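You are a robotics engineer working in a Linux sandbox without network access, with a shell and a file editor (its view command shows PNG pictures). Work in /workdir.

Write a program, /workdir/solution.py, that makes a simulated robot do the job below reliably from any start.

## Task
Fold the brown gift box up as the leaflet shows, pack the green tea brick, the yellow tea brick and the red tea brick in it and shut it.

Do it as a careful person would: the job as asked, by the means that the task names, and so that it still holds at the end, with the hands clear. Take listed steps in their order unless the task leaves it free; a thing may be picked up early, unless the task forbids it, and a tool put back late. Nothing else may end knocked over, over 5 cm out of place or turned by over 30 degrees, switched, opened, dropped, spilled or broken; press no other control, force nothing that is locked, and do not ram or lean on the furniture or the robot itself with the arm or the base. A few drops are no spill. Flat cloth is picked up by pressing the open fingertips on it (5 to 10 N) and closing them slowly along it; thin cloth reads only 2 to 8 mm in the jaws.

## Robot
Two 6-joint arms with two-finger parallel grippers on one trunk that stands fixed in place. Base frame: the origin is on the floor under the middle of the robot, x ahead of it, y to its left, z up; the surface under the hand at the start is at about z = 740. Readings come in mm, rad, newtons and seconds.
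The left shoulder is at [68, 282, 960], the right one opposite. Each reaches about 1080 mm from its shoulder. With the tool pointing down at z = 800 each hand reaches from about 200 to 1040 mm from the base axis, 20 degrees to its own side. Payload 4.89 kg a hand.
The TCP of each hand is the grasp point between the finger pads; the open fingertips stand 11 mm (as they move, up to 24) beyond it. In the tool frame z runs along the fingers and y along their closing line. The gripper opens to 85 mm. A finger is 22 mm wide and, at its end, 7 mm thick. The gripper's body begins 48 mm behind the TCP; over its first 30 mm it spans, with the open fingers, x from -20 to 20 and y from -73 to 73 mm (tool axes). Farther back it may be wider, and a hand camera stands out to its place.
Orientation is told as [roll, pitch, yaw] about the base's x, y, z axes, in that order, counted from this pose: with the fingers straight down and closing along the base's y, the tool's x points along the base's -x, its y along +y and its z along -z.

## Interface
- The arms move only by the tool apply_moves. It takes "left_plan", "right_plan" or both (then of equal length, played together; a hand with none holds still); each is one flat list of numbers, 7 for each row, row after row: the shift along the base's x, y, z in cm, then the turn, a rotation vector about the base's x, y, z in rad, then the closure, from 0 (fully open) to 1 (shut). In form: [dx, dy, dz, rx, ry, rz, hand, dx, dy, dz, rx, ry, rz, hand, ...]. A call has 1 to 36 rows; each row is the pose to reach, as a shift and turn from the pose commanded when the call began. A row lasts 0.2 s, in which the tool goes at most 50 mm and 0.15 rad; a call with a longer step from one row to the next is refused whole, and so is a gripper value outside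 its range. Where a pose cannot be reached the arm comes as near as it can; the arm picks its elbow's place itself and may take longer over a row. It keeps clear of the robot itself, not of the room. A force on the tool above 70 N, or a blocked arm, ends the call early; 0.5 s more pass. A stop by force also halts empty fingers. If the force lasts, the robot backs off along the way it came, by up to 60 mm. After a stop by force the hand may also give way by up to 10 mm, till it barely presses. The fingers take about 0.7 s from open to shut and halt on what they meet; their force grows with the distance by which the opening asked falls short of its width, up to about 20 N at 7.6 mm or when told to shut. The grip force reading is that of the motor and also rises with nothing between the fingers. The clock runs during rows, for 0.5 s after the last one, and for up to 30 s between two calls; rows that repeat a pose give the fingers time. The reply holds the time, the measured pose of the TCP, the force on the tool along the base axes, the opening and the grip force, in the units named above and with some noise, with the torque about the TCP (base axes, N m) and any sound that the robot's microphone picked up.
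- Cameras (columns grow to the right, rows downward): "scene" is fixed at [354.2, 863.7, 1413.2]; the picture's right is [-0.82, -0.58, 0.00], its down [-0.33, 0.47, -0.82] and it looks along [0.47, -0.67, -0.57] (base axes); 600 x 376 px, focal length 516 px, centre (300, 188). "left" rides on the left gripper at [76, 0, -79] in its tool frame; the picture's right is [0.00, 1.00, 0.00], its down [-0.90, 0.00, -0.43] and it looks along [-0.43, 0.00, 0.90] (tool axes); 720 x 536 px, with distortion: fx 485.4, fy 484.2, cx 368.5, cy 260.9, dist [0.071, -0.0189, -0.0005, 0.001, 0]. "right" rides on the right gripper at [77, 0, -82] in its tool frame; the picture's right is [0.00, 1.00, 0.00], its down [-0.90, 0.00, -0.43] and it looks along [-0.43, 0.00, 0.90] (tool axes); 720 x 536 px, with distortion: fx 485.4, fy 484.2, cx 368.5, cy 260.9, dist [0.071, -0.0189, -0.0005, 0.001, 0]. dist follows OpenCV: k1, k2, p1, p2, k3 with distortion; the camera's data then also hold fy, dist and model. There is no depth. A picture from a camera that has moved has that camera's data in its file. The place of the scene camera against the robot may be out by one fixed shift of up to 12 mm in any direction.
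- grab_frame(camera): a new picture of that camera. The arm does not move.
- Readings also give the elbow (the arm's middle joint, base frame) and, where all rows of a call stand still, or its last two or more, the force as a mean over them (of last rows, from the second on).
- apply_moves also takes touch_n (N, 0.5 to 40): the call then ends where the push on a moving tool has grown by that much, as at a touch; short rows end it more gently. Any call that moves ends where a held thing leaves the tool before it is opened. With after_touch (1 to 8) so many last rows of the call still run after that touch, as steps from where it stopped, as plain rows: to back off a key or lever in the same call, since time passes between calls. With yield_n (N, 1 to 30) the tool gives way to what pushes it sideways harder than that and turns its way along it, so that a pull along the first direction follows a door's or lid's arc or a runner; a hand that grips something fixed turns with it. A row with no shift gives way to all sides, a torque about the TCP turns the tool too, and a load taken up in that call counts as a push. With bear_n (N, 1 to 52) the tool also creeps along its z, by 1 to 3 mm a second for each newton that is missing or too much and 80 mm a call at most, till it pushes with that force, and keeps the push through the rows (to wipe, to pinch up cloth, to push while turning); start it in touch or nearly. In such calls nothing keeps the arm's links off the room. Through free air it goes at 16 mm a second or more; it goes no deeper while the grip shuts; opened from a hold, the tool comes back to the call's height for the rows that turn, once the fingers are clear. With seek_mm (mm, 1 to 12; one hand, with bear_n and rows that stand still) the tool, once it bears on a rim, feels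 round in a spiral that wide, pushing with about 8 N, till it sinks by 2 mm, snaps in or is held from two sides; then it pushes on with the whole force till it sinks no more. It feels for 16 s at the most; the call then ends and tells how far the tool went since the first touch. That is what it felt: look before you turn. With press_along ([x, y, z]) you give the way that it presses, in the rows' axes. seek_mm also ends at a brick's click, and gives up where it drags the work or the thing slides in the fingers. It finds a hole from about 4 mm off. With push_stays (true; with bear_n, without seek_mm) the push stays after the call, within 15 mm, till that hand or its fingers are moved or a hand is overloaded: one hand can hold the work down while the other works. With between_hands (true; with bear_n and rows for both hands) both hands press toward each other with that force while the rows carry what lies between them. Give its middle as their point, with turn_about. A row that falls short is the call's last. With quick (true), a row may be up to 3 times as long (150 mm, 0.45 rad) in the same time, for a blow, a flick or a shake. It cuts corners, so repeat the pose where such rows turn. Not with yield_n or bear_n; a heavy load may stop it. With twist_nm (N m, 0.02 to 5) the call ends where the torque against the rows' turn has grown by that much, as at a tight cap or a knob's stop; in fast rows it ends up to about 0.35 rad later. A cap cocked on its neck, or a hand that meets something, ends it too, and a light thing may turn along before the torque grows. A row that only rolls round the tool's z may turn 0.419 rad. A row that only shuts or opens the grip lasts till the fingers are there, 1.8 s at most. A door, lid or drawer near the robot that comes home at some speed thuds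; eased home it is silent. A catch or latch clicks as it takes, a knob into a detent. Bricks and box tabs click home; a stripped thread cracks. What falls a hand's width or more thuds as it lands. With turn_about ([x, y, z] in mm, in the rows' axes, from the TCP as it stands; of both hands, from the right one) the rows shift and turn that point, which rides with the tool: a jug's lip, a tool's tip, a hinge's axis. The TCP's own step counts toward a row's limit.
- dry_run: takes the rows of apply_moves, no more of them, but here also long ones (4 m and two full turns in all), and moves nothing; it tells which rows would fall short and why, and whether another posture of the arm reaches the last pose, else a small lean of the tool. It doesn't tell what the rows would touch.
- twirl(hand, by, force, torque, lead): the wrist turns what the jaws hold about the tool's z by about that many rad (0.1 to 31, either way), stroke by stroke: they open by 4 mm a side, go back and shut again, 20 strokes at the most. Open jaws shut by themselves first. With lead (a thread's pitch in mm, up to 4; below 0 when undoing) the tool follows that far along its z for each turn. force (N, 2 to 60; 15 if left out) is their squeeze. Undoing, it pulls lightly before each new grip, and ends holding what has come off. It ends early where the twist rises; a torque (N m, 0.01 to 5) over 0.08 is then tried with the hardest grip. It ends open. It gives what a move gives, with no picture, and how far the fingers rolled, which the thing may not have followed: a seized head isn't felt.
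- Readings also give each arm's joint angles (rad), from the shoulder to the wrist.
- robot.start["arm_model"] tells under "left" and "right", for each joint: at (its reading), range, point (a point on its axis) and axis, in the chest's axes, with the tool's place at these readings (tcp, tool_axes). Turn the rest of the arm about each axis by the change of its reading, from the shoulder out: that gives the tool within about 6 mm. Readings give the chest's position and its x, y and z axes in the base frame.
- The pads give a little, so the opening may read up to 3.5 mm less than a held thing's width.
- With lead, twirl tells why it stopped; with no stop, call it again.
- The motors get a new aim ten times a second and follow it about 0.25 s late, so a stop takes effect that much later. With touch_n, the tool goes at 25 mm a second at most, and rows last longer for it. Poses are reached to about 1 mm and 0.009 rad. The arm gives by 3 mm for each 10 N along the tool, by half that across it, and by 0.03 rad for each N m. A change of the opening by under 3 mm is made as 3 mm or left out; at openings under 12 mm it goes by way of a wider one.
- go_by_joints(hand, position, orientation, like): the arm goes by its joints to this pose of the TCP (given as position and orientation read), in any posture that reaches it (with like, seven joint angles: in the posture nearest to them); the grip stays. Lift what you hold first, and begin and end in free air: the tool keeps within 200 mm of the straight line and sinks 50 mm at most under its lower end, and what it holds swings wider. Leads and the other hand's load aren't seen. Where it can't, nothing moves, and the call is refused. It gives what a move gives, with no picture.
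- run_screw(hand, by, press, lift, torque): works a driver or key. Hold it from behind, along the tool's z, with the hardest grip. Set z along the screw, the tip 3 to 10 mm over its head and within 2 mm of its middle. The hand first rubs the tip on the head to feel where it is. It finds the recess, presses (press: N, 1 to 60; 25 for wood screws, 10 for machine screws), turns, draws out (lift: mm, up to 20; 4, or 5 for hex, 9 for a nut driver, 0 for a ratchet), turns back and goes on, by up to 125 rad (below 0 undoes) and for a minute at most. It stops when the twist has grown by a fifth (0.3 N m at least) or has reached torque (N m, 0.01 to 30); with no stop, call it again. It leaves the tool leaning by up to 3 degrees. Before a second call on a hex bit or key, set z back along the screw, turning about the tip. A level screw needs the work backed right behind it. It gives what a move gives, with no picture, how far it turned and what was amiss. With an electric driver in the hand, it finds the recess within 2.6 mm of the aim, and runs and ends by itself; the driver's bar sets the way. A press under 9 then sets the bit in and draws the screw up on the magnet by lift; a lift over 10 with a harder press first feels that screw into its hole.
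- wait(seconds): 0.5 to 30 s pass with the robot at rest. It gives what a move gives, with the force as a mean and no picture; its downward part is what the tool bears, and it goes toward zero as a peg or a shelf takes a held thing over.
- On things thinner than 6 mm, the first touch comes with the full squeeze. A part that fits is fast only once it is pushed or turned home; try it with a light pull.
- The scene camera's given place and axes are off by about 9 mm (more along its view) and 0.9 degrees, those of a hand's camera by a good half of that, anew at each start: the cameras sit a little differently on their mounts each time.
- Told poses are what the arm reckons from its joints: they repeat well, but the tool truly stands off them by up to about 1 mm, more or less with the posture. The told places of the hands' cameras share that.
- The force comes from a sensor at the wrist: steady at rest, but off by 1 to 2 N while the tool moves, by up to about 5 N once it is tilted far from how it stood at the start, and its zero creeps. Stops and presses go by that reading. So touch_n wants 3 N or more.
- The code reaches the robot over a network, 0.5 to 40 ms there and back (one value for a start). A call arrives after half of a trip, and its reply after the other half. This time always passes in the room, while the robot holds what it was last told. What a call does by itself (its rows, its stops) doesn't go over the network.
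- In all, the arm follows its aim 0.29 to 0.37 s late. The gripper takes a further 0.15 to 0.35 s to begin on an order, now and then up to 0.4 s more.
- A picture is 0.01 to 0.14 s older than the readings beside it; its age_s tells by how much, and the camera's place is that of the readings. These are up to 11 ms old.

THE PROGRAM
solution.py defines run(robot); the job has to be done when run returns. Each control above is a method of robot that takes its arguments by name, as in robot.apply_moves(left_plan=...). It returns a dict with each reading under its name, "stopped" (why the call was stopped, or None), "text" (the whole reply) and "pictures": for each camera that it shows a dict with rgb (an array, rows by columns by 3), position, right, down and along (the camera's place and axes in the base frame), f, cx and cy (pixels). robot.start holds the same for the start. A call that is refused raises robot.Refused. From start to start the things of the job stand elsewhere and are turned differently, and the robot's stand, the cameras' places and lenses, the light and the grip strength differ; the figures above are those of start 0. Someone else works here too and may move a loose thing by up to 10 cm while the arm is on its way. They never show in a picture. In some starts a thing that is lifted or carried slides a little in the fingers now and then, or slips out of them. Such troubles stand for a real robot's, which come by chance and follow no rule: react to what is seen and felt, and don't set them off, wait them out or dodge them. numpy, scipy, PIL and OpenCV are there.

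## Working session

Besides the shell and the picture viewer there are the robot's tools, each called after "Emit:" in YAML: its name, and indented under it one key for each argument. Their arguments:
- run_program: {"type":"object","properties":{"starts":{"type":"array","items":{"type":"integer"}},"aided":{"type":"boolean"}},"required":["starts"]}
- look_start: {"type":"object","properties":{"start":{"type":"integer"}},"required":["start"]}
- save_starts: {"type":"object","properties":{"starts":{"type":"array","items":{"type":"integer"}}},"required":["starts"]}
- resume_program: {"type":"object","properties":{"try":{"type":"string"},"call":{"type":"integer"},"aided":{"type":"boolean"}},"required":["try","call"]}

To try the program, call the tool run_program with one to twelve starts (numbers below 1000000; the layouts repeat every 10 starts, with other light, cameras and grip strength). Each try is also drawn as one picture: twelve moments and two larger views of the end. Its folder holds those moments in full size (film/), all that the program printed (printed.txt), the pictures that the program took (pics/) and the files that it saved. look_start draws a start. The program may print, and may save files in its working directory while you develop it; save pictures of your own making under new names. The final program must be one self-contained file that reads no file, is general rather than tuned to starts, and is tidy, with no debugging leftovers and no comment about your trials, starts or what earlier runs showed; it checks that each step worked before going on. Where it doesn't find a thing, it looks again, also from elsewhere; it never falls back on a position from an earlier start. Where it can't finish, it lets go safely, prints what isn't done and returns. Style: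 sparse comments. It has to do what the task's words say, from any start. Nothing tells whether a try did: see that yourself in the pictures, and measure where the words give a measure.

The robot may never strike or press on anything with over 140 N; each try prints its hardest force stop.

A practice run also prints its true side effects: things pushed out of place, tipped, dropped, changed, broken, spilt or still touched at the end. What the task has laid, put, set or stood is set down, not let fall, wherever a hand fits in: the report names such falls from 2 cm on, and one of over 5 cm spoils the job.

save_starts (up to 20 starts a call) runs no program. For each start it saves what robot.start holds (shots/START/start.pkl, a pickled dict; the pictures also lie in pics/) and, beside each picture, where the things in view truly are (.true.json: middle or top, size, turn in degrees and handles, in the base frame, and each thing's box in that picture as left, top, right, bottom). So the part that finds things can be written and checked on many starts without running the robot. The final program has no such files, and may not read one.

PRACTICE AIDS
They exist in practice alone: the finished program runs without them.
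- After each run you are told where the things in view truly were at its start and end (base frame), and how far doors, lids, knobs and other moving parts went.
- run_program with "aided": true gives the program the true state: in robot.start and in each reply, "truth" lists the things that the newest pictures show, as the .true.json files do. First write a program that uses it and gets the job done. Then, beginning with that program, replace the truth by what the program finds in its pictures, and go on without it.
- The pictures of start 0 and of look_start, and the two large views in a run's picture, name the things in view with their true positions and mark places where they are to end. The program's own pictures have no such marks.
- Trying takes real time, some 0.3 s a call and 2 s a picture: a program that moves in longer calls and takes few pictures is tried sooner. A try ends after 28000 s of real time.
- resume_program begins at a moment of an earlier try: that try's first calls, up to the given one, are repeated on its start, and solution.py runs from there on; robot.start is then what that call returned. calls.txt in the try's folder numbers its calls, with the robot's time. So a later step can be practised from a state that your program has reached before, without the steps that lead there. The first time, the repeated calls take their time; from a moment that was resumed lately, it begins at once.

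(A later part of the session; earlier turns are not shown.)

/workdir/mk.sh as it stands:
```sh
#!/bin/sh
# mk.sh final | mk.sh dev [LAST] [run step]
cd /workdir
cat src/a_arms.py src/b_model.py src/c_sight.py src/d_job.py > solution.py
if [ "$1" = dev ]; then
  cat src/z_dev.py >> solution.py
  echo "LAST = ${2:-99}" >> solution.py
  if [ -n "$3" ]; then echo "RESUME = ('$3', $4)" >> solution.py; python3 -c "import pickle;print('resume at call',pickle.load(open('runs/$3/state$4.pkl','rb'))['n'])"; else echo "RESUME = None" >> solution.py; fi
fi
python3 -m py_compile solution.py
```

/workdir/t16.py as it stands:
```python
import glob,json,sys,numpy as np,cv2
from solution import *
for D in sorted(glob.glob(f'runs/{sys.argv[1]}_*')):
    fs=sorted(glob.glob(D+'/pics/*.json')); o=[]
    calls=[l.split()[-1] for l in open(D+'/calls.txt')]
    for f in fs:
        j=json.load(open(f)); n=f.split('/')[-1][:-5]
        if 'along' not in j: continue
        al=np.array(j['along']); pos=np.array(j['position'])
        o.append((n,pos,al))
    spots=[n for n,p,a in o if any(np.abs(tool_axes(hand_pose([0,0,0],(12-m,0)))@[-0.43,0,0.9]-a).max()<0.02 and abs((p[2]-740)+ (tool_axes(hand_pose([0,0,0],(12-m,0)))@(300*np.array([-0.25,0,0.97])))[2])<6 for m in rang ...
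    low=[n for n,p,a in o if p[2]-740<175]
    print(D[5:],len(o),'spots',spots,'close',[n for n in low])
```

```bash
cd /workdir; sh mk.sh final; cp solution.py my/final_060.py; diff my/final_054.py solution.py; grep -c -E "open\(|pickle|truth|/workdir" solution.py; python3 -m pyflakes solution.py 2>&1 | head -3
```

```text
1383c1383,1384
<         arms.travel({'right': frame.pose([-235, 0, 60], (-35, 0), -90), 'left': helper(62, 60)}, 230)
---
>         # The pusher comes in low, so that the lid's edge cannot catch on the finger's link.
>         arms.travel({'right': frame.pose([-235, 0, 26], (-35, 0), -90), 'left': helper(62, 60)}, 230)
1385c1386
<         arms.move({'right': [pusher(a, max(0, a - 50) / 3, -45) for a in range(31, 89, 4)]})
---
>         arms.move({'right': [pusher(a, max(0, a - 50) / 3, -45) for a in range(15, 89, 4)]})
0
python3.13: No module named pyflakes
```

Emit:
run_program:
  starts: [3006,3116,4000,4111,4222,4333,4444,4555,4666,4777,4888,4999]
  aided: false

```text
start 3006: the program ran to its end; ended at 985 s after 337 calls; force stops 0; side effects: none; picture: runs/060_start3006/film.png
truly, at the start (base frame, mm): brown gift box middle [846.0, 55.0, 741.0], turned 59.0 degrees; tea brick middle [735.0, -181.0, 749.0], turned -124.0 degrees; brown gift box inside top [845.0, 56.0, 743.0], turned 59.0 degrees; tea brick middle [932.0, -279.0, 749.0], turned 35.0 degrees; tea brick middle [912.0, 314.0, 749.0], turned 12.0 degrees; brown gift box lid flap middle [637.0, 183.0, 741.0], turned to -0.0 degrees (shut 90.0, open 0.0); brown gift box lid middle [703.0, 143.0, 741.0], turned to -0.0 degrees (shut 90.0, open 0.0); brown gift box right lid wing middle [752.0, 229.0, 741.0], turned to 0.0 degrees (shut 90.0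, open 0.0); brown gift box left lid wing middle [649.0, 60.0, 741.0], turned to 0.0 degrees (shut 90.0, open 0.0); brown gift box back wall middle [772.0, 101.0, 741.0], turned to -0.0 degrees (shut 90.0, open 0.0); brown gift box right back ear middle [829.0, 193.0, 741.0], turned to 0.0 degrees (shut 90.0, open 0.0); brown gift box left back ear middle [716.0, 7.0, 741.0], turned to 0.0 degrees (shut 90.0, open 0.0); brown gift box right side middle [903.0, 149.0, 741.0], turned to -0.0 degrees (shut 90.0, open 0.0); brown gift box left side middle [789.0, -38.0, 741.0], turned to 0.0 degrees (shut 90.0, open 0.0)
truly, at the end (base frame, mm): brown gift box middle [781.0, 3.0, 741.0], turned 180.0 degrees; brown gift box right front ear middle [723.0, 64.0, 764.0], turned to 89.6 degrees (shut 90.0, open 0.0); brown gift box wall top middle [781.0, 64.0, 786.0], turned to 90.8 degrees (shut 90.0, open 0.0)
truly, parts that move: brown gift box lid flap turns from 90 (shut) to 0 (open) degrees: -0 at the start, -0 to 101.2 on the way, 86.6 at the end; brown gift box lid turns from 90 (shut) to 0 (open) degrees: -0 at the start, -1.4 to 92.9 on the way, 92.9 at the end; brown gift box right lid wing turns from 90 (shut) to 0 (open) degrees: 0 at the start, 0 to 154 on the way, 91 at the end; brown gift box left lid wing turns from 90 (shut) to 0 (open) degrees: 0 at the start, 0 to 152.1 on the way, 90 at the end; brown gift box back wall turns from 90 (shut) to 0 (open) degrees: -0 at the start, -0.4 to 90.6 on the way, 87.2 at the end; brown gift box right back ear turns from 90 (shut) to 0 (open) degrees: 0 at the start, -41.5 to 149.7 on the way, 89.4 at the end; brown gift box left back ear turns from 90 (shut) to 0 (open) degrees: 0 at the start, -43.5 to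 148.2 on the way, 89.3 at the end; brown gift box right side turns from 90 (shut) to 0 (open) degrees: -0 at the start, -0 to 149.6 on the way, 89.9 at the end
The box is folded, packed and shut.

start 3116: the program ran to its end; ended at 972 s after 327 calls; force stops 0; side effects: none; picture: runs/060_start3116/film.png
truly, at the start (base frame, mm): brown gift box middle [846.0, 55.0, 741.0], turned 59.0 degrees; tea brick middle [735.0, -181.0, 749.0], turned -124.0 degrees; brown gift box inside top [845.0, 56.0, 743.0], turned 59.0 degrees; tea brick middle [932.0, -279.0, 749.0], turned 35.0 degrees; tea brick middle [912.0, 314.0, 749.0], turned 12.0 degrees; brown gift box lid flap middle [637.0, 183.0, 741.0], turned to -0.0 degrees (shut 90.0, open 0.0); brown gift box right lid wing middle [752.0, 229.0, 741.0], turned to 0.0 degrees (shut 90.0, open 0.0); brown gift box lid middle [703.0, 143.0, 741.0], turned to -0.0 degrees (shut 90.0, open 0.0); brown gift box left lid wing middle [649.0, 60.0, 741.0], turned to 0.0 degrees (shut 90.0, open 0.0); brown gift box back wall middle [772.0, 101.0, 741.0], turned to -0.0 degrees (shut 90.0, open 0.0); brown gift box right back ear middle [829.0, 193.0, 741.0], turned to 0.0 degrees (shut 90.0, open 0.0); brown gift box left back ear middle [716.0, 7.0, 741.0], turned to 0.0 degrees (shut 90.0, open 0.0); brown gift box right side middle [903.0, 149.0, 741.0], turned to -0.0 degrees (shut 90.0, open 0.0); brown gift box left side middle [789.0, -38.0, 741.0], turned to 0.0 degrees (shut 90.0, open 0.0)
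truly, at the end (base frame, mm): brown gift box middle [781.0, 5.0, 741.0], turned 180.0 degrees; brown gift box right front ear middle [723.0, 66.0, 764.0], turned to 89.6 degrees (shut 90.0, open 0.0); brown gift box wall top middle [781.0, 66.0, 787.0], turned to 90.0 degrees (shut 90.0, open 0.0)
truly, parts that move: brown gift box lid flap turns from 90 (shut) to 0 (open) degrees: -0 at the start, -0 to 103.5 on the way, 86.6 at the end; brown gift box right lid wing turns from 90 (shut) to 0 (open) degrees: 0 at the start, 0 to 149.7 on the way, 88.5 at the end; brown gift box lid turns from 90 (shut) to 0 (open) degrees: -0 at the start, -1.3 to 92.8 on the way, 92.8 at the end; brown gift box left lid wing turns from 90 (shut) to 0 (open) degrees: 0 at the start, 0 to 150 on the way, 88.7 at the end; brown gift box back wall turns from 90 (shut) to 0 (open) degrees: -0 at the start, -0.5 to 90.6 on the way, 87.2 at the end; brown gift box right back ear turns from 90 (shut) to 0 (open) degrees: 0 at the start, -33.6 to 149.4 on the way, 89.4 at the end; brown gift box left back ear turns from 90 (shut) to 0 (open) degrees: 0 at the start, -30.5 to 148.1 on the way, 89.3 at the end; brown gift box right side turns from 90 (shut) to 0 (open) degrees: -0 at the start, -0 to 147.7 on the way, 89.8 at the end
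The box is folded, packed and shut.

start 4000: the program ran to its end; ended at 908 s after 293 calls; force stops 0; side effects: none; picture: runs/060_start4000/film.png
truly, at the start (base frame, mm): brown gift box middle [776.0, 100.0, 741.0], turned -113.0 degrees; tea brick middle [710.0, -158.0, 749.0], turned -48.0 degrees; brown gift box inside top [778.0, 99.0, 743.0], turned -113.0 degrees; tea brick middle [834.0, -204.0, 749.0], turned 38.0 degrees; tea brick middle [638.0, 356.0, 749.0], turned 41.0 degrees; brown gift box left front ear middle [737.0, 235.0, 741.0], turned to -0.0 degrees (shut 90.0, open 0.0); brown gift box inner wall middle [649.0, 154.0, 741.0], turned to 0.0 degrees (shut 90.0, open 0.0); brown gift box wall top middle [673.0, 144.0, 741.0], turned to -0.0 degrees (shut 90.0, open 0.0); brown gift box front wall middle [696.0, 134.0, 741.0], turned to -0.0 degrees (shut 90.0, open 0.0); brown gift box left side middle [819.0, 200.0, 741.0], turned to 0.0 degrees (shut 90.0, open 0.0); brown gift box right front ear middle [651.0, 35.0, 741.0], turned to -0.0 degrees (shut 90.0, open 0.0); brown gift box right side middle [733.0, 0.0, 741.0], turned to 0.0 degrees (shut 90.0, open 0.0)
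truly, at the end (base frame, mm): brown gift box middle [680.0, 2.0, 741.0], turned -180.0 degrees; brown gift box wall top middle [680.0, 63.0, 787.0], turned to 89.2 degrees (shut 90.0, open 0.0); brown gift box right front ear middle [622.0, 63.0, 764.0], turned to 89.6 degrees (shut 90.0, open 0.0); brown gift box front wall middle [680.0, 67.0, 764.0], turned to 89.3 degrees (shut 90.0, open 0.0); brown gift box back wall middle [680.0, -63.0, 764.0], turned to 87.2 degrees (shut 90.0, open 0.0); brown gift box inner wall middle [680.0, 60.0, 764.0], turned to 89.9 degrees (shut 90.0, open 0.0); brown gift box lid flap middle [680.0, 55.0, 768.0], turned to 86.7 degrees (shut 90.0, open 0.0)
truly, parts that move: brown gift box left front ear turns from 90 (shut) to 0 (open) degrees: -0 at the start, -50.8 to 138.7 on the way, 89.6 at the end; brown gift box inner wall turns from 90 (shut) to 0 (open) degrees: 0 at the start, 0 to 108.9 on the way, 89.9 at the end; brown gift box wall top turns from 90 (shut) to 0 (open) degrees: -0 at the start, -0 to 98.8 on the way, 89.2 at the end; brown gift box front wall turns from 90 (shut) to 0 (open) degrees: -0 at the start, -0.1 to 91.1 on the way, 89.3 at the end; brown gift box left side turns from 90 (shut) to 0 (open) degrees: 0 at the start, 0 to 152.1 on the way, 90.4 at the end; brown gift box right front ear turns from 90 (shut) to 0 (open) degrees: -0 at the start, -46.3 to 141.1 on the way, 89.6 at the end; brown gift box right side turns from 90 (shut) to 0 (open) degrees: 0 at the start, 0 to 150.8 on the way, 90 at the end; brown gift box right back ear turns from 90 (shut) to 0 (open) degrees: 0 at the start, -46.3 to 150.7 on the way, 89.4 at the end
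The box is folded, packed and shut.

start 4111: the program ran to its end; ended at 927 s after 314 calls; force stops 0; side effects: none; picture: runs/060_start4111/film.png
truly, at the start (base frame, mm): brown gift box middle [766.0, -71.0, 741.0], turned -62.0 degrees; tea brick middle [890.0, -291.0, 749.0], turned 43.0 degrees; brown gift box inside top [768.0, -70.0, 743.0], turned -62.0 degrees; tea brick middle [1066.0, -199.0, 749.0], turned -117.0 degrees; tea brick middle [855.0, 220.0, 749.0], turned 92.0 degrees; brown gift box right front ear middle [739.0, -209.0, 741.0], turned to -0.0 degrees (shut 90.0, open 0.0); brown gift box right side middle [817.0, -167.0, 741.0], turned to 0.0 degrees (shut 90.0, open 0.0); brown gift box inner wall middle [644.0, -135.0, 741.0], turned to -0.0 degrees (shut 90.0, open 0.0); brown gift box left front ear middle [636.0, -16.0, 741.0], turned to -0.0 degrees (shut 90.0, open 0.0); brown gift box wall top middle [667.0, -124.0, 741.0], turned to -0.0 degrees (shut 90.0, open 0.0); brown gift box front wall middle [690.0, -111.0, 741.0], turned to -0.0 degrees (shut 90.0, open 0.0); brown gift box left side middle [715.0, 26.0, 741.0], turned to 0.0 degrees (shut 90.0, open 0.0); brown gift box left back ear middle [791.0, 66.0, 741.0], turned to 0.0 degrees (shut 90.0, open 0.0); brown gift box right back ear middle [893.0, -126.0, 741.0], turned to 0.0 degrees (shut 90.0, open 0.0)
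truly, at the end (base frame, mm): brown gift box middle [732.0, 6.0, 741.0], turned 180.0 degrees; brown gift box right front ear middle [674.0, 67.0, 764.0], turned to 89.6 degrees (shut 90.0, open 0.0); brown gift box wall top middle [732.0, 67.0, 787.0], turned to 90.5 degrees (shut 90.0, open 0.0); brown gift box front wall middle [732.0, 70.0, 764.0], turned to 89.3 degrees (shut 90.0, open 0.0); brown gift box inner wall middle [732.0, 63.0, 764.0], turned to 88.6 degrees (shut 90.0, open 0.0); brown gift box lid flap middle [732.0, 58.0, 768.0], turned to 86.6 degrees (shut 90.0, open 0.0); brown gift box back wall middle [732.0, -60.0, 764.0], turned to 87.2 degrees (shut 90.0, open 0.0)
truly, parts that move: brown gift box right front ear turns from 90 (shut) to 0 (open) degrees: -0 at the start, -41.7 to 139.6 on the way, 89.6 at the end; brown gift box right side turns from 90 (shut) to 0 (open) degrees: 0 at the start, 0 to 149.7 on the way, 89.9 at the end; brown gift box inner wall turns from 90 (shut) to 0 (open) degrees: -0 at the start, -0 to 109 on the way, 88.6 at the end; brown gift box left front ear turns from 90 (shut) to 0 (open) degrees: -0 at the start, -38.9 to 141.4 on the way, 89.6 at the end; brown gift box wall top turns from 90 (shut) to 0 (open) degrees: -0 at the start, -0 to 99 on the way, 90.5 at the end; brown gift box front wall turns from 90 (shut) to 0 (open) degrees: -0 at the start, -0.1 to 92.2 on the way, 89.3 at the end; brown gift box left side turns from 90 (shut) to 0 (open) degrees: 0 at the start, 0 to 149 on the way, 89.9 at the end; brown gift box left back ear turns from 90 (shut) to 0 (open) degrees: 0 at the start, -38.9 to 146.9 on the way, 89.3 at the end
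The box is folded, packed and shut.

start 4222: the program ran to its end; ended at 884 s after 290 calls; force stops 0; side effects: none; picture: runs/060_start4222/film.png
truly, at the start (base frame, mm): brown gift box middle [828.0, 2.0, 741.0], turned 4.0 degrees; tea brick middle [796.0, -297.0, 749.0], turned -111.0 degrees; brown gift box inside top [828.0, 3.0, 743.0], turned 4.0 degrees; tea brick middle [626.0, -77.0, 749.0], turned 127.0 degrees; tea brick middle [840.0, 342.0, 749.0], turned -61.0 degrees; brown gift box left lid wing middle [716.0, 164.0, 741.0], turned to 0.0 degrees (shut 90.0, open 0.0); brown gift box left back ear middle [713.0, 79.0, 741.0], turned to 0.0 degrees (shut 90.0, open 0.0); brown gift box left front ear middle [726.0, -96.0, 741.0], turned to -0.0 degrees (shut 90.0, open 0.0); brown gift box inner wall middle [838.0, -136.0, 741.0], turned to 0.0 degrees (shut 90.0, open 0.0); brown gift box lid flap middle [809.0, 246.0, 741.0], turned to 0.0 degrees (shut 90.0, open 0.0); brown gift box wall top middle [836.0, -111.0, 741.0], turned to -0.0 degrees (shut 90.0, open 0.0); brown gift box lid middle [815.0, 169.0, 741.0], turned to -0.0 degrees (shut 90.0, open 0.0); brown gift box front wall middle [834.0, -85.0, 741.0], turned to -0.0 degrees (shut 90.0, open 0.0); brown gift box back wall middle [821.0, 88.0, 741.0], turned to -0.0 degrees (shut 90.0, open 0.0); brown gift box left side middle [719.0, -7.0, 741.0], turned to 0.0 degrees (shut 90.0, open 0.0); brown gift box right front ear middle [943.0, -79.0, 741.0], turned to -0.0 degrees (shut 90.0, open 0.0)
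truly, at the end (base frame, mm): brown gift box middle [682.0, 4.0, 741.0], turned 180.0 degrees; brown gift box wall top middle [683.0, 65.0, 787.0], turned to 90.3 degrees (shut 90.0, open 0.0); brown gift box right front ear middle [625.0, 65.0, 764.0], turned to 89.6 degrees (shut 90.0, open 0.0); brown gift box front wall middle [683.0, 69.0, 764.0], turned to 89.3 degrees (shut 90.0, open 0.0); brown gift box inner wall middle [683.0, 62.0, 764.0], turned to 88.8 degrees (shut 90.0, open 0.0); brown gift box back wall middle [682.0, -61.0, 764.0], turned to 87.1 degrees (shut 90.0, open 0.0); brown gift box lid flap middle [683.0, 57.0, 768.0], turned to 86.7 degrees (shut 90.0, open 0.0)
truly, parts that move: brown gift box left lid wing turns from 90 (shut) to 0 (open) degrees: 0 at the start, 0 to 148.5 on the way, 87.8 at the end; brown gift box left back ear turns from 90 (shut) to 0 (open) degrees: 0 at the start, -34.6 to 146.5 on the way, 89.3 at the end; brown gift box left front ear turns from 90 (shut) to 0 (open) degrees: -0 at the start, -34.6 to 140.5 on the way, 89.6 at the end; brown gift box inner wall turns from 90 (shut) to 0 (open) degrees: 0 at the start, 0 to 108.8 on the way, 88.8 at the end; brown gift box lid flap turns from 90 (shut) to 0 (open) degrees: 0 at the start, 0 to 104.7 on the way, 86.7 at the end; brown gift box wall top turns from 90 (shut) to 0 (open) degrees: -0 at the start, -0 to 98.9 on the way, 90.3 at the end; brown gift box lid turns from 90 (shut) to 0 (open) degrees: -0 at the start, -1.3 to 92.8 on the way, 92.8 at the end; brown gift box front wall turns from 90 (shut) to 0 (open) degrees: -0 at the start, -0.1 to 92.3 on the way, 89.3 at the end
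The box is folded, packed and shut.

start 4333: the program ran to its end; ended at 905 s after 292 calls; force stops 0; side effects: none; picture: runs/060_start4333/film.png
truly, at the start (base frame, mm): brown gift box middle [765.0, -35.0, 741.0], turned -103.0 degrees; tea brick middle [724.0, -254.0, 749.0], turned 126.0 degrees; brown gift box inside top [767.0, -35.0, 743.0], turned -103.0 degrees; tea brick middle [1018.0, -207.0, 749.0], turned -94.0 degrees; tea brick middle [838.0, 320.0, 749.0], turned 35.0 degrees; brown gift box left front ear middle [702.0, 91.0, 741.0], turned to -0.0 degrees (shut 90.0, open 0.0); brown gift box right front ear middle [654.0, -121.0, 741.0], turned to -0.0 degrees (shut 90.0, open 0.0); brown gift box right side middle [741.0, -141.0, 741.0], turned to 0.0 degrees (shut 90.0, open 0.0); brown gift box left side middle [789.0, 72.0, 741.0], turned to 0.0 degrees (shut 90.0, open 0.0); brown gift box inner wall middle [631.0, -4.0, 741.0], turned to -0.0 degrees (shut 90.0, open 0.0); brown gift box wall top middle [655.0, -10.0, 741.0], turned to -0.0 degrees (shut 90.0, open 0.0); brown gift box front wall middle [681.0, -16.0, 741.0], turned to -0.0 degrees (shut 90.0, open 0.0)
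truly, at the end (base frame, mm): brown gift box middle [731.0, 5.0, 741.0], turned 180.0 degrees; brown gift box right front ear middle [673.0, 66.0, 764.0], turned to 89.6 degrees (shut 90.0, open 0.0); brown gift box wall top middle [731.0, 66.0, 787.0], turned to 90.3 degrees (shut 90.0, open 0.0); brown gift box front wall middle [731.0, 69.0, 764.0], turned to 89.3 degrees (shut 90.0, open 0.0); brown gift box inner wall middle [731.0, 62.0, 764.0], turned to 88.8 degrees (shut 90.0, open 0.0); brown gift box lid flap middle [731.0, 58.0, 768.0], turned to 86.6 degrees (shut 90.0, open 0.0); brown gift box back wall middle [731.0, -60.0, 764.0], turned to 87.2 degrees (shut 90.0, open 0.0)
truly, parts that move: brown gift box left front ear turns from 90 (shut) to 0 (open) degrees: -0 at the start, -44.6 to 140.6 on the way, 89.6 at the end; brown gift box right front ear turns from 90 (shut) to 0 (open) degrees: -0 at the start, -34.9 to 141.1 on the way, 89.6 at the end; brown gift box right side turns from 90 (shut) to 0 (open) degrees: 0 at the start, 0 to 148.1 on the way, 89.8 at the end; brown gift box left side turns from 90 (shut) to 0 (open) degrees: 0 at the start, 0 to 150.4 on the way, 89.9 at the end; brown gift box inner wall turns from 90 (shut) to 0 (open) degrees: -0 at the start, -0 to 109 on the way, 88.8 at the end; brown gift box wall top turns from 90 (shut) to 0 (open) degrees: -0 at the start, -0 to 99 on the way, 90.3 at the end; brown gift box front wall turns from 90 (shut) to 0 (open) degrees: -0 at the start, -0 to 92.2 on the way, 89.3 at the end; brown gift box right back ear turns from 90 (shut) to 0 (open) degrees: 0 at the start, -34.9 to 149.8 on the way, 89.4 at the end
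The box is folded, packed and shut.

start 4444: the program ran to its end; ended at 913 s after 303 calls; force stops 0; side effects: none; picture: runs/060_start4444/film.png
truly, at the start (base frame, mm): brown gift box middle [773.0, 18.0, 741.0], turned -108.0 degrees; tea brick middle [724.0, -216.0, 749.0], turned 74.0 degrees; brown gift box inside top [775.0, 17.0, 743.0], turned -108.0 degrees; tea brick middle [841.0, -227.0, 749.0], turned -44.0 degrees; tea brick middle [848.0, 279.0, 749.0], turned 22.0 degrees; brown gift box inner wall middle [641.0, 59.0, 741.0], turned to -0.0 degrees (shut 90.0, open 0.0); brown gift box wall top middle [666.0, 52.0, 741.0], turned to -0.0 degrees (shut 90.0, open 0.0); brown gift box left front ear middle [721.0, 149.0, 741.0], turned to -0.0 degrees (shut 90.0, open 0.0); brown gift box front wall middle [690.0, 44.0, 741.0], turned to -0.0 degrees (shut 90.0, open 0.0); brown gift box right front ear middle [655.0, -59.0, 741.0], turned to -0.0 degrees (shut 90.0, open 0.0); brown gift box right side middle [740.0, -86.0, 741.0], turned to 0.0 degrees (shut 90.0, open 0.0); brown gift box left side middle [806.0, 122.0, 741.0], turned to 0.0 degrees (shut 90.0, open 0.0); brown gift box right back ear middle [822.0, -112.0, 741.0], turned to 0.0 degrees (shut 90.0, open 0.0)
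truly, at the end (base frame, mm): brown gift box middle [729.0, 2.0, 741.0], turned 180.0 degrees; brown gift box inside top [729.0, 0.0, 743.0], turned 180.0 degrees; brown gift box right front ear middle [671.0, 63.0, 764.0], turned to 89.6 degrees (shut 90.0, open 0.0); brown gift box wall top middle [729.0, 63.0, 787.0], turned to 90.4 degrees (shut 90.0, open 0.0); brown gift box front wall middle [729.0, 66.0, 764.0], turned to 89.3 degrees (shut 90.0, open 0.0); brown gift box back wall middle [729.0, -63.0, 764.0], turned to 87.1 degrees (shut 90.0, open 0.0); brown gift box inner wall middle [729.0, 59.0, 764.0], turned to 88.7 degrees (shut 90.0, open 0.0); brown gift box lid flap middle [729.0, 55.0, 768.0], turned to 86.6 degrees (shut 90.0, open 0.0)
truly, parts that move: brown gift box inner wall turns from 90 (shut) to 0 (open) degrees: -0 at the start, -0 to 108.9 on the way, 88.7 at the end; brown gift box wall top turns from 90 (shut) to 0 (open) degrees: -0 at the start, -0 to 99 on the way, 90.4 at the end; brown gift box left front ear turns from 90 (shut) to 0 (open) degrees: -0 at the start, -37.1 to 140.8 on the way, 89.6 at the end; brown gift box front wall turns from 90 (shut) to 0 (open) degrees: -0 at the start, -0.1 to 91.9 on the way, 89.3 at the end; brown gift box right front ear turns from 90 (shut) to 0 (open) degrees: -0 at the start, -42 to 138.4 on the way, 89.6 at the end; brown gift box right side turns from 90 (shut) to 0 (open) degrees: 0 at the start, 0 to 149.8 on the way, 89.9 at the end; brown gift box left side turns from 90 (shut) to 0 (open) degrees: 0 at the start, 0 to 148.6 on the way, 89.9 at the end; brown gift box right back ear turns from 90 (shut) to 0 (open) degrees: 0 at the start, -41.9 to 148.9 on the way,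 89.4 at the end
The box is folded, packed and shut.

start 4555: the program ran to its end; ended at 921 s after 303 calls; force stops 0; side effects: none; picture: runs/060_start4555/film.png
truly, at the start (base frame, mm): brown gift box middle [783.0, 4.0, 741.0], turned -89.0 degrees; tea brick middle [670.0, -258.0, 749.0], turned 114.0 degrees; brown gift box inside top [785.0, 4.0, 743.0], turned -89.0 degrees; tea brick middle [838.0, -243.0, 749.0], turned 85.0 degrees; tea brick middle [839.0, 238.0, 749.0], turned -21.0 degrees; brown gift box left front ear middle [692.0, 111.0, 741.0], turned to -0.0 degrees (shut 90.0, open 0.0); brown gift box left side middle [781.0, 113.0, 741.0], turned to 0.0 degrees (shut 90.0, open 0.0); brown gift box right front ear middle [696.0, -107.0, 741.0], turned to -0.0 degrees (shut 90.0, open 0.0); brown gift box inner wall middle [645.0, 1.0, 741.0], turned to 0.0 degrees (shut 90.0, open 0.0); brown gift box wall top middle [670.0, 2.0, 741.0], turned to -0.0 degrees (shut 90.0, open 0.0); brown gift box front wall middle [696.0, 2.0, 741.0], turned to -0.0 degrees (shut 90.0, open 0.0); brown gift box left back ear middle [867.0, 114.0, 741.0], turned to 0.0 degrees (shut 90.0, open 0.0); brown gift box right side middle [785.0, -105.0, 741.0], turned to 0.0 degrees (shut 90.0, open 0.0)
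truly, at the end (base frame, mm): brown gift box middle [683.0, 1.0, 741.0], turned -180.0 degrees; brown gift box wall top middle [683.0, 62.0, 787.0], turned to 89.4 degrees (shut 90.0, open 0.0); brown gift box right front ear middle [625.0, 61.0, 764.0], turned to 89.6 degrees (shut 90.0, open 0.0); brown gift box back wall middle [683.0, -65.0, 764.0], turned to 87.2 degrees (shut 90.0, open 0.0); brown gift box front wall middle [683.0, 65.0, 764.0], turned to 89.3 degrees (shut 90.0, open 0.0); brown gift box lid flap middle [683.0, 53.0, 768.0], turned to 86.7 degrees (shut 90.0, open 0.0)
truly, parts that move: brown gift box left front ear turns from 90 (shut) to 0 (open) degrees: -0 at the start, -38.1 to 141 on the way, 89.6 at the end; brown gift box left side turns from 90 (shut) to 0 (open) degrees: 0 at the start, 0 to 148.8 on the way, 89.9 at the end; brown gift box right front ear turns from 90 (shut) to 0 (open) degrees: -0 at the start, -55.2 to 141.4 on the way, 89.6 at the end; brown gift box inner wall turns from 90 (shut) to 0 (open) degrees: 0 at the start, 0 to 109.1 on the way, 89.7 at the end; brown gift box wall top turns from 90 (shut) to 0 (open) degrees: -0 at the start, -0 to 98.4 on the way, 89.4 at the end; brown gift box front wall turns from 90 (shut) to 0 (open) degrees: -0 at the start, -0.1 to 91.5 on the way, 89.3 at the end; brown gift box left back ear turns from 90 (shut) to 0 (open) degrees: 0 at the start, -38.1 to 147.5 on the way, 89.3 at the end; brown gift box right side turns from 90 (shut) to 0 (open) degrees: 0 at the start, 0 to 153.4 on the way, 90.3 at the end
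The box is folded, packed and shut.

start 4666: the program ran to its end; ended at 991 s after 335 calls; force stops 0; side effects: none; picture: runs/060_start4666/film.png
truly, at the start (base frame, mm): brown gift box middle [846.0, 55.0, 741.0], turned 59.0 degrees; tea brick middle [735.0, -181.0, 749.0], turned -124.0 degrees; brown gift box inside top [845.0, 56.0, 743.0], turned 59.0 degrees; tea brick middle [932.0, -279.0, 749.0], turned 35.0 degrees; tea brick middle [912.0, 314.0, 749.0], turned 12.0 degrees; brown gift box lid flap middle [637.0, 183.0, 741.0], turned to -0.0 degrees (shut 90.0, open 0.0); brown gift box lid middle [703.0, 143.0, 741.0], turned to -0.0 degrees (shut 90.0, open 0.0); brown gift box left lid wing middle [649.0, 60.0, 741.0], turned to 0.0 degrees (shut 90.0, open 0.0); brown gift box right lid wing middle [752.0, 229.0, 741.0], turned to 0.0 degrees (shut 90.0, open 0.0); brown gift box back wall middle [772.0, 101.0, 741.0], turned to -0.0 degrees (shut 90.0, open 0.0); brown gift box left back ear middle [716.0, 7.0, 741.0], turned to 0.0 degrees (shut 90.0, open 0.0); brown gift box right back ear middle [829.0, 193.0, 741.0], turned to 0.0 degrees (shut 90.0, open 0.0); brown gift box left front ear middle [865.0, -84.0, 741.0], turned to -0.0 degrees (shut 90.0, open 0.0); brown gift box left side middle [789.0, -38.0, 741.0], turned to 0.0 degrees (shut 90.0, open 0.0)
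truly, at the end (base frame, mm): brown gift box middle [779.0, 5.0, 741.0], turned -180.0 degrees; brown gift box right front ear middle [721.0, 66.0, 764.0], turned to 89.6 degrees (shut 90.0, open 0.0); brown gift box wall top middle [779.0, 66.0, 787.0], turned to 89.1 degrees (shut 90.0, open 0.0)
truly, parts that move: brown gift box lid flap turns from 90 (shut) to 0 (open) degrees: -0 at the start, -0 to 102.1 on the way, 86.7 at the end; brown gift box lid turns from 90 (shut) to 0 (open) degrees: -0 at the start, -1.3 to 92.8 on the way, 92.8 at the end; brown gift box left lid wing turns from 90 (shut) to 0 (open) degrees: 0 at the start, 0 to 150.2 on the way, 88.6 at the end; brown gift box right lid wing turns from 90 (shut) to 0 (open) degrees: 0 at the start, 0 to 148.7 on the way, 87.8 at the end; brown gift box back wall turns from 90 (shut) to 0 (open) degrees: -0 at the start, -0.4 to 90.6 on the way, 87.1 at the end; brown gift box left back ear turns from 90 (shut) to 0 (open) degrees: 0 at the start, -33.7 to 148.7 on the way, 89.3 at the end; brown gift box right back ear turns from 90 (shut) to 0 (open) degrees: 0 at the start, -42.5 to 148.7 on the way, 89.4 at the end; brown gift box left front ear turns from 90 (shut) to 0 (open) degrees: -0 at the start, -33.8 to 139.6 on the way, 89.6 at the end
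The box is folded, packed and shut.

start 4777: the program ran to its end; ended at 927 s after 315 calls; force stops 0; side effects: none; picture: runs/060_start4777/film.png
truly, at the start (base frame, mm): brown gift box middle [774.0, 102.0, 741.0], turned -159.0 degrees; tea brick middle [736.0, -190.0, 749.0], turned 12.0 degrees; brown gift box inside top [775.0, 101.0, 743.0], turned -159.0 degrees; tea brick middle [811.0, -279.0, 749.0], turned 98.0 degrees; tea brick middle [908.0, 383.0, 749.0], turned 78.0 degrees; brown gift box inner wall middle [725.0, 231.0, 741.0], turned to 0.0 degrees (shut 90.0, open 0.0); brown gift box right lid wing middle [742.0, -93.0, 741.0], turned to 0.0 degrees (shut 90.0, open 0.0); brown gift box right back ear middle [703.0, -17.0, 741.0], turned to 0.0 degrees (shut 90.0, open 0.0); brown gift box wall top middle [734.0, 208.0, 741.0], turned to -0.0 degrees (shut 90.0, open 0.0); brown gift box front wall middle [744.0, 183.0, 741.0], turned to -0.0 degrees (shut 90.0, open 0.0); brown gift box right side middle [672.0, 64.0, 741.0], turned to 0.0 degrees (shut 90.0, open 0.0); brown gift box right front ear middle [641.0, 147.0, 741.0], turned to -0.0 degrees (shut 90.0, open 0.0); brown gift box left front ear middle [845.0, 224.0, 741.0], turned to -0.0 degrees (shut 90.0, open 0.0); brown gift box lid middle [833.0, -55.0, 741.0], turned to -0.0 degrees (shut 90.0, open 0.0); brown gift box back wall middle [805.0, 21.0, 741.0], turned to -0.0 degrees (shut 90.0, open 0.0); brown gift box lid flap middle [861.0, -127.0, 741.0], turned to 0.0 degrees (shut 90.0, open 0.0)
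truly, at the end (base frame, mm): brown gift box middle [683.0, 1.0, 741.0], turned -179.0 degrees; brown gift box wall top middle [683.0, 62.0, 787.0], turned to 87.8 degrees (shut 90.0, open 0.0); brown gift box right front ear middle [625.0, 61.0, 764.0], turned to 89.6 degrees (shut 90.0, open 0.0); brown gift box front wall middle [682.0, 66.0, 764.0], turned to 89.3 degrees (shut 90.0, open 0.0); brown gift box back wall middle [684.0, -64.0, 764.0], turned to 87.1 degrees (shut 90.0, open 0.0); brown gift box inner wall middle [683.0, 58.0, 765.0], turned to 91.3 degrees (shut 90.0, open 0.0); brown gift box lid flap middle [683.0, 54.0, 769.0], turned to 86.7 degrees (shut 90.0, open 0.0)
truly, parts that move: brown gift box inner wall turns from 90 (shut) to 0 (open) degrees: 0 at the start, 0 to 109 on the way, 91.3 at the end; brown gift box right lid wing turns from 90 (shut) to 0 (open) degrees: 0 at the start, 0 to 150.6 on the way, 89.3 at the end; brown gift box right back ear turns from 90 (shut) to 0 (open) degrees: 0 at the start, -56.1 to 148.4 on the way, 89.4 at the end; brown gift box wall top turns from 90 (shut) to 0 (open) degrees: -0 at the start, -0 to 98.3 on the way, 87.8 at the end; brown gift box front wall turns from 90 (shut) to 0 (open) degrees: -0 at the start, -0.1 to 91.3 on the way, 89.3 at the end; brown gift box right side turns from 90 (shut) to 0 (open) degrees: 0 at the start, 0 to 153.7 on the way, 90.3 at the end; brown gift box right front ear turns from 90 (shut) to 0 (open) degrees: -0 at the start, -56.2 to 140.5 on the way, 89.6 at the end; brown gift box left front ear turns from 90 (shut) to 0 (open) degrees: -0 at the start, -35.1 to 140.5 on the way, 89.6 at the end
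The box is folded, packed and shut.

start 4888: the program ran to its end; ended at 927 s after 312 calls; force stops 0; side effects: none; picture: runs/060_start4888/film.png
truly, at the start (base frame, mm): brown gift box middle [764.0, 79.0, 741.0], turned -50.0 degrees; tea brick middle [852.0, -215.0, 749.0], turned -41.0 degrees; brown gift box inside top [766.0, 80.0, 743.0], turned -50.0 degrees; tea brick middle [933.0, -74.0, 749.0], turned -119.0 degrees; tea brick middle [755.0, 339.0, 749.0], turned 171.0 degrees; brown gift box right front ear middle [766.0, -62.0, 741.0], turned to -0.0 degrees (shut 90.0, open 0.0); brown gift box inner wall middle [659.0, -10.0, 741.0], turned to 0.0 degrees (shut 90.0, open 0.0); brown gift box wall top middle [678.0, 6.0, 741.0], turned to -0.0 degrees (shut 90.0, open 0.0); brown gift box front wall middle [698.0, 23.0, 741.0], turned to -0.0 degrees (shut 90.0, open 0.0); brown gift box left side middle [694.0, 162.0, 741.0], turned to 0.0 degrees (shut 90.0, open 0.0); brown gift box left front ear middle [626.0, 105.0, 741.0], turned to -0.0 degrees (shut 90.0, open 0.0); brown gift box left back ear middle [760.0, 218.0, 741.0], turned to 0.0 degrees (shut 90.0, open 0.0); brown gift box right side middle [835.0, -4.0, 741.0], turned to 0.0 degrees (shut 90.0, open 0.0); brown gift box left lid wing middle [831.0, 265.0, 741.0], turned to 0.0 degrees (shut 90.0, open 0.0); brown gift box back wall middle [831.0, 135.0, 741.0], turned to -0.0 degrees (shut 90.0, open 0.0); brown gift box right back ear middle [900.0, 51.0, 741.0], turned to 0.0 degrees (shut 90.0, open 0.0)
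truly, at the end (base frame, mm): brown gift box middle [681.0, 2.0, 741.0], turned 180.0 degrees; brown gift box wall top middle [681.0, 63.0, 787.0], turned to 90.4 degrees (shut 90.0, open 0.0); brown gift box right front ear middle [624.0, 63.0, 764.0], turned to 89.6 degrees (shut 90.0, open 0.0); brown gift box front wall middle [682.0, 66.0, 764.0], turned to 89.3 degrees (shut 90.0, open 0.0); brown gift box back wall middle [681.0, -63.0, 764.0], turned to 87.2 degrees (shut 90.0, open 0.0); brown gift box inner wall middle [681.0, 59.0, 764.0], turned to 88.7 degrees (shut 90.0, open 0.0); brown gift box lid flap middle [681.0, 54.0, 768.0], turned to 86.6 degrees (shut 90.0, open 0.0)
truly, parts that move: brown gift box right front ear turns from 90 (shut) to 0 (open) degrees: -0 at the start, -45.8 to 139.8 on the way, 89.6 at the end; brown gift box inner wall turns from 90 (shut) to 0 (open) degrees: 0 at the start, 0 to 108.9 on the way, 88.7 at the end; brown gift box wall top turns from 90 (shut) to 0 (open) degrees: -0 at the start, -0 to 98.6 on the way, 90.4 at the end; brown gift box front wall turns from 90 (shut) to 0 (open) degrees: -0 at the start, -0.2 to 90.9 on the way, 89.3 at the end; brown gift box left side turns from 90 (shut) to 0 (open) degrees: 0 at the start, 0 to 152.5 on the way, 90.5 at the end; brown gift box left front ear turns from 90 (shut) to 0 (open) degrees: -0 at the start, -52 to 141.6 on the way, 89.6 at the end; brown gift box left back ear turns from 90 (shut) to 0 (open) degrees: 0 at the start, -52 to 148.2 on the way, 89.4 at the end; brown gift box right side turns from 90 (shut) to 0 (open) degrees: 0 at the start, 0 to 150.7 on the way, 89.9 at the end
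The box is folded, packed and shut.

start 4999: the program ran to its end; ended at 886 s after 292 calls; force stops 0; side effects: none; picture: runs/060_start4999/film.png
truly, at the start (base frame, mm): brown gift box middle [735.0, 63.0, 741.0], turned -81.0 degrees; tea brick middle [749.0, -157.0, 749.0], turned -157.0 degrees; brown gift box inside top [737.0, 64.0, 743.0], turned -81.0 degrees; tea brick middle [831.0, -337.0, 749.0], turned -20.0 degrees; tea brick middle [761.0, 317.0, 749.0], turned 127.0 degrees; brown gift box left front ear middle [630.0, 157.0, 741.0], turned to -0.0 degrees (shut 90.0, open 0.0); brown gift box left side middle [718.0, 171.0, 741.0], turned to 0.0 degrees (shut 90.0, open 0.0); brown gift box right front ear middle [665.0, -58.0, 741.0], turned to -0.0 degrees (shut 90.0, open 0.0); brown gift box left back ear middle [803.0, 185.0, 741.0], turned to 0.0 degrees (shut 90.0, open 0.0); brown gift box front wall middle [650.0, 50.0, 741.0], turned to -0.0 degrees (shut 90.0, open 0.0); brown gift box wall top middle [624.0, 46.0, 741.0], turned to -0.0 degrees (shut 90.0, open 0.0); brown gift box inner wall middle [599.0, 41.0, 741.0], turned to -0.0 degrees (shut 90.0, open 0.0); brown gift box right side middle [753.0, -44.0, 741.0], turned to 0.0 degrees (shut 90.0, open 0.0); brown gift box back wall middle [821.0, 77.0, 741.0], turned to -0.0 degrees (shut 90.0, open 0.0); brown gift box left lid wing middle [889.0, 188.0, 741.0], turned to 0.0 degrees (shut 90.0, open 0.0); brown gift box right back ear middle [838.0, -31.0, 741.0], turned to 0.0 degrees (shut 90.0, open 0.0)
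truly, at the end (base frame, mm): brown gift box middle [681.0, 4.0, 741.0], turned -180.0 degrees; brown gift box wall top middle [680.0, 65.0, 787.0], turned to 90.3 degrees (shut 90.0, open 0.0); brown gift box right front ear middle [623.0, 64.0, 764.0], turned to 89.6 degrees (shut 90.0, open 0.0); brown gift box front wall middle [680.0, 68.0, 764.0], turned to 89.3 degrees (shut 90.0, open 0.0); brown gift box back wall middle [681.0, -62.0, 764.0], turned to 87.2 degrees (shut 90.0, open 0.0); brown gift box inner wall middle [680.0, 61.0, 764.0], turned to 88.8 degrees (shut 90.0, open 0.0); brown gift box lid flap middle [680.0, 56.0, 768.0], turned to 86.6 degrees (shut 90.0, open 0.0)
truly, parts that move: brown gift box left front ear turns from 90 (shut) to 0 (open) degrees: -0 at the start, -41.9 to 141.6 on the way, 89.6 at the end; brown gift box left side turns from 90 (shut) to 0 (open) degrees: 0 at the start, 0 to 149.7 on the way, 89.9 at the end; brown gift box right front ear turns from 90 (shut) to 0 (open) degrees: -0 at the start, -48.4 to 139.5 on the way, 89.6 at the end; brown gift box left back ear turns from 90 (shut) to 0 (open) degrees: 0 at the start, -41.9 to 148.9 on the way, 89.4 at the end; brown gift box front wall turns from 90 (shut) to 0 (open) degrees: -0 at the start, -0 to 91.4 on the way, 89.3 at the end; brown gift box wall top turns from 90 (shut) to 0 (open) degrees: -0 at the start, -0 to 99 on the way, 90.3 at the end; brown gift box inner wall turns from 90 (shut) to 0 (open) degrees: -0 at the start, -0 to 109.2 on the way, 88.8 at the end; brown gift box right side turns from 90 (shut) to 0 (open) degrees: 0 at the start, 0 to 151.4 on the way, 90.2 at the end
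The box is folded, packed and shut.
```

```bash
cd /workdir; python3 t16.py 060 | sed -E "s/_right/r/g;s/_left/l/g;s/'//g;s/,//g"; python3 - <<'E'
import glob,numpy as np,cv2
from PIL import Image
T=[]
for D in sorted(glob.glob('runs/060_*')):
    fs=sorted(glob.glob(D+'/pics/*.png'))[-3:]
    for f in (fs[0],fs[1]):
        im=np.array(Image.open(f).convert('RGB'))[0:400,150:570]
        im=cv2.resize(im,(210,200),interpolation=cv2.INTER_AREA).copy()
        cv2.putText(im,D.split('start')[1]+' '+f.split('/')[-1][:3],(3,14),0,0.5,(255,255,255),1); T.append(im)
Image.fromarray(np.vstack([np.hstack(T[k:k+6]) for k in range(0,24,6)])).save('my/e060.png')
E
```

```text
060_start3006 85 spots [] close [035r 049l 061l 062r 073l 074r 084l 085r 096l 097r 106l 107r 117l 118r 127l 128r 137l 138r 304r 312r 326r 334r 348l 353l]
060_start3116 80 spots [053l] close [035r 049l 058l 070l 071r 082l 083r 093l 094r 104l 105r 115l 116r 125l 126r 296r 303r 318r 325r 340l 345l]
060_start4000 65 spots [] close [035r 049r 061l 062r 072l 073r 083l 084r 257r 264r 279r 286r 301l 306l]
060_start4111 69 spots [045r 060r] close [035r 062r 065r 079l 090l 091r 101l 102r 111l 112r 288r 303r 310r 325l 330l]
060_start4222 67 spots [] close [035r 048l 049r 060l 061r 071l 072r 082l 083r 256r 263r 278r 285r 300l 305l]
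060_start4333 65 spots [059r] close [035r 049r 062l 063r 073l 074r 084l 085r 258r 265r 286r 301l 306l]
060_start4444 67 spots [] close [035r 049r 063l 075l 076r 086l 087r 097l 098r 269r 276r 291r 298r 313l 318l]
060_start4555 67 spots [] close [035r 049r 063l 075l 076r 086l 087r 097l 098r 269r 276r 291r 298r 313l 318l]
060_start4666 80 spots [301r 304r 313r] close [035r 049l 061l 062r 073l 074r 084l 085r 095l 096r 106l 107r 275r 283r 298r 331r 346l 351l]
060_start4777 75 spots [302l 315l] close [035r 047l 048r 059l 060r 070l 071r 081l 082r 255r 262r 277r 284r 299l 306l 329l]
060_start4888 71 spots [] close [035r 049r 064l 076l 077r 087l 088r 098l 099r 109l 110r 278r 285r 300r 307r 322l 327l]
060_start4999 65 spots [] close [035r 049l 061l 062r 072l 073r 083l 084r 257r 264r 279r 286r 301l 306l]
```

View /workdir/my/e060.png

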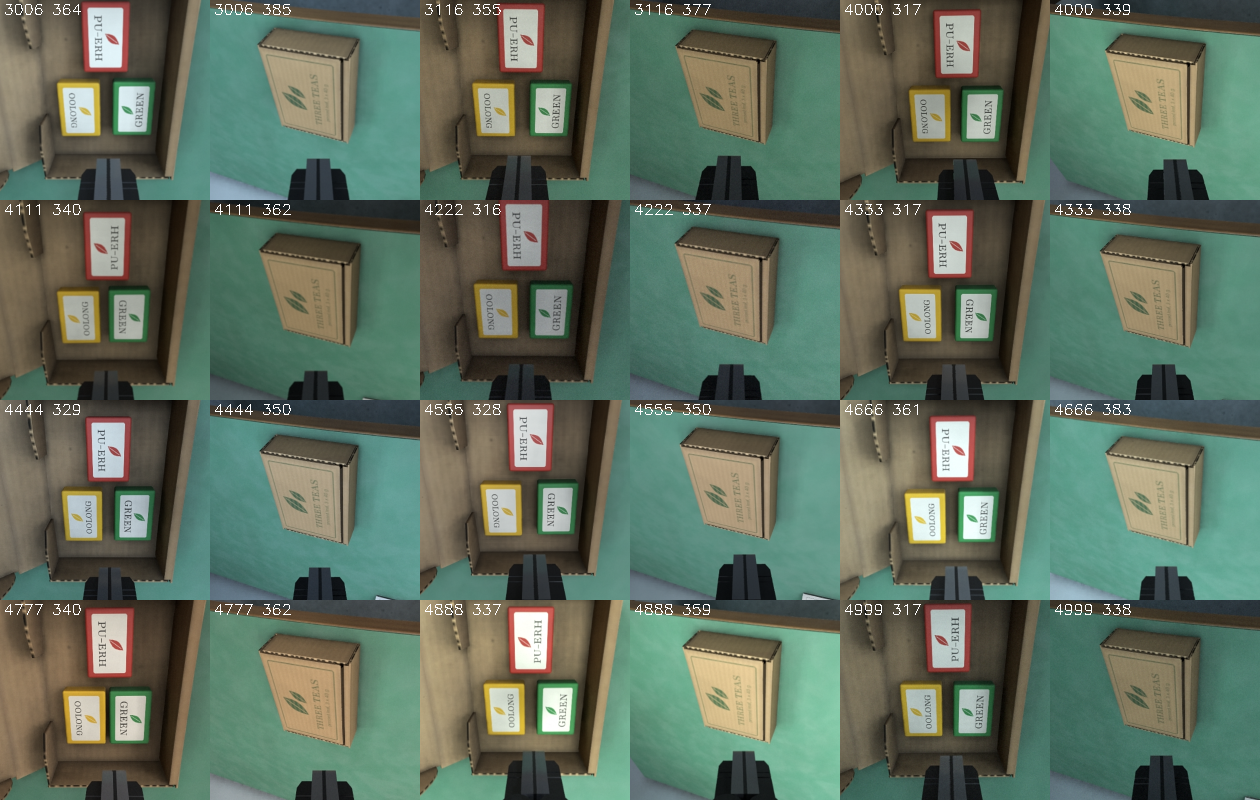

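```bash
cd /workdir; python3 - <<'E'
import glob,numpy as np,cv2
from PIL import Image
T=[]
for s,ks in ((3116,(47,49,53)),(4111,(35,45,47,60)),(4333,(49,59)),(4666,(296,298,301,304,313)),(4777,(299,302,306,315))):
    for k in ks:
        fs=glob.glob(f'runs/060_start{s}/pics/{k:03d}_*.png')
        if not fs: print('none',s,k); continue
        im=cv2.resize(np.array(Image.open(fs[0]).convert('RGB')),(216,160),interpolation=cv2.INTER_AREA).copy()
        cv2.putText(im,f'{s} {k}',(3,14),0,0.5,(255,255,255),1); T.append(im)
T+=[T[0]*0]*(-len(T)%6)
Image.fromarray(np.vstack([np.hstack(T[k:k+6]) for k in range(0,len(T),6)])).save('my/s060.png')
for s,a,b in ((4111,30,66),(4666,294,333)):
    print(s,[f.split('/')[-1][:5] for f in sorted(glob.glob(f'runs/060_start{s}/pics/*.png')) if a<=int(f.split('/')[-1][:3])<=b])
E
cmp solution.py my/final_060.py && cmp solution.py runs/060_start4999/solution.py && echo "solution.py is the tried one"
```

```text
none 4111 47
none 4666 296
4111 ['030_r', '033_r', '035_r', '045_r', '048_r', '060_r', '062_r', '065_r']
4666 ['295_r', '298_r', '301_r', '304_r', '313_r', '315_l', '316_r', '319_l', '322_r', '331_r']
solution.py is the tried one
```

View /workdir/my/s060.png

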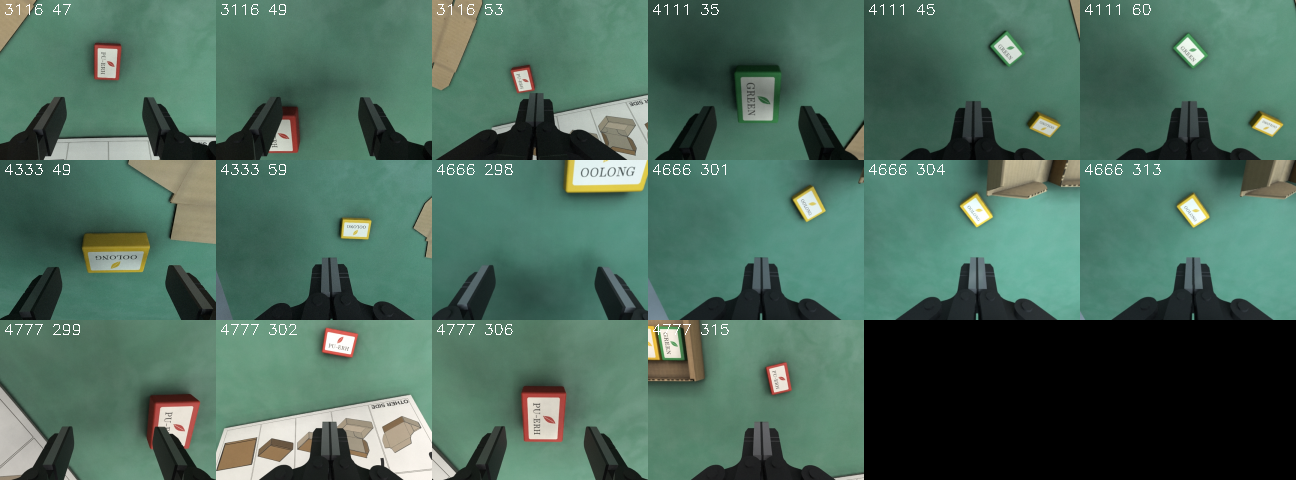

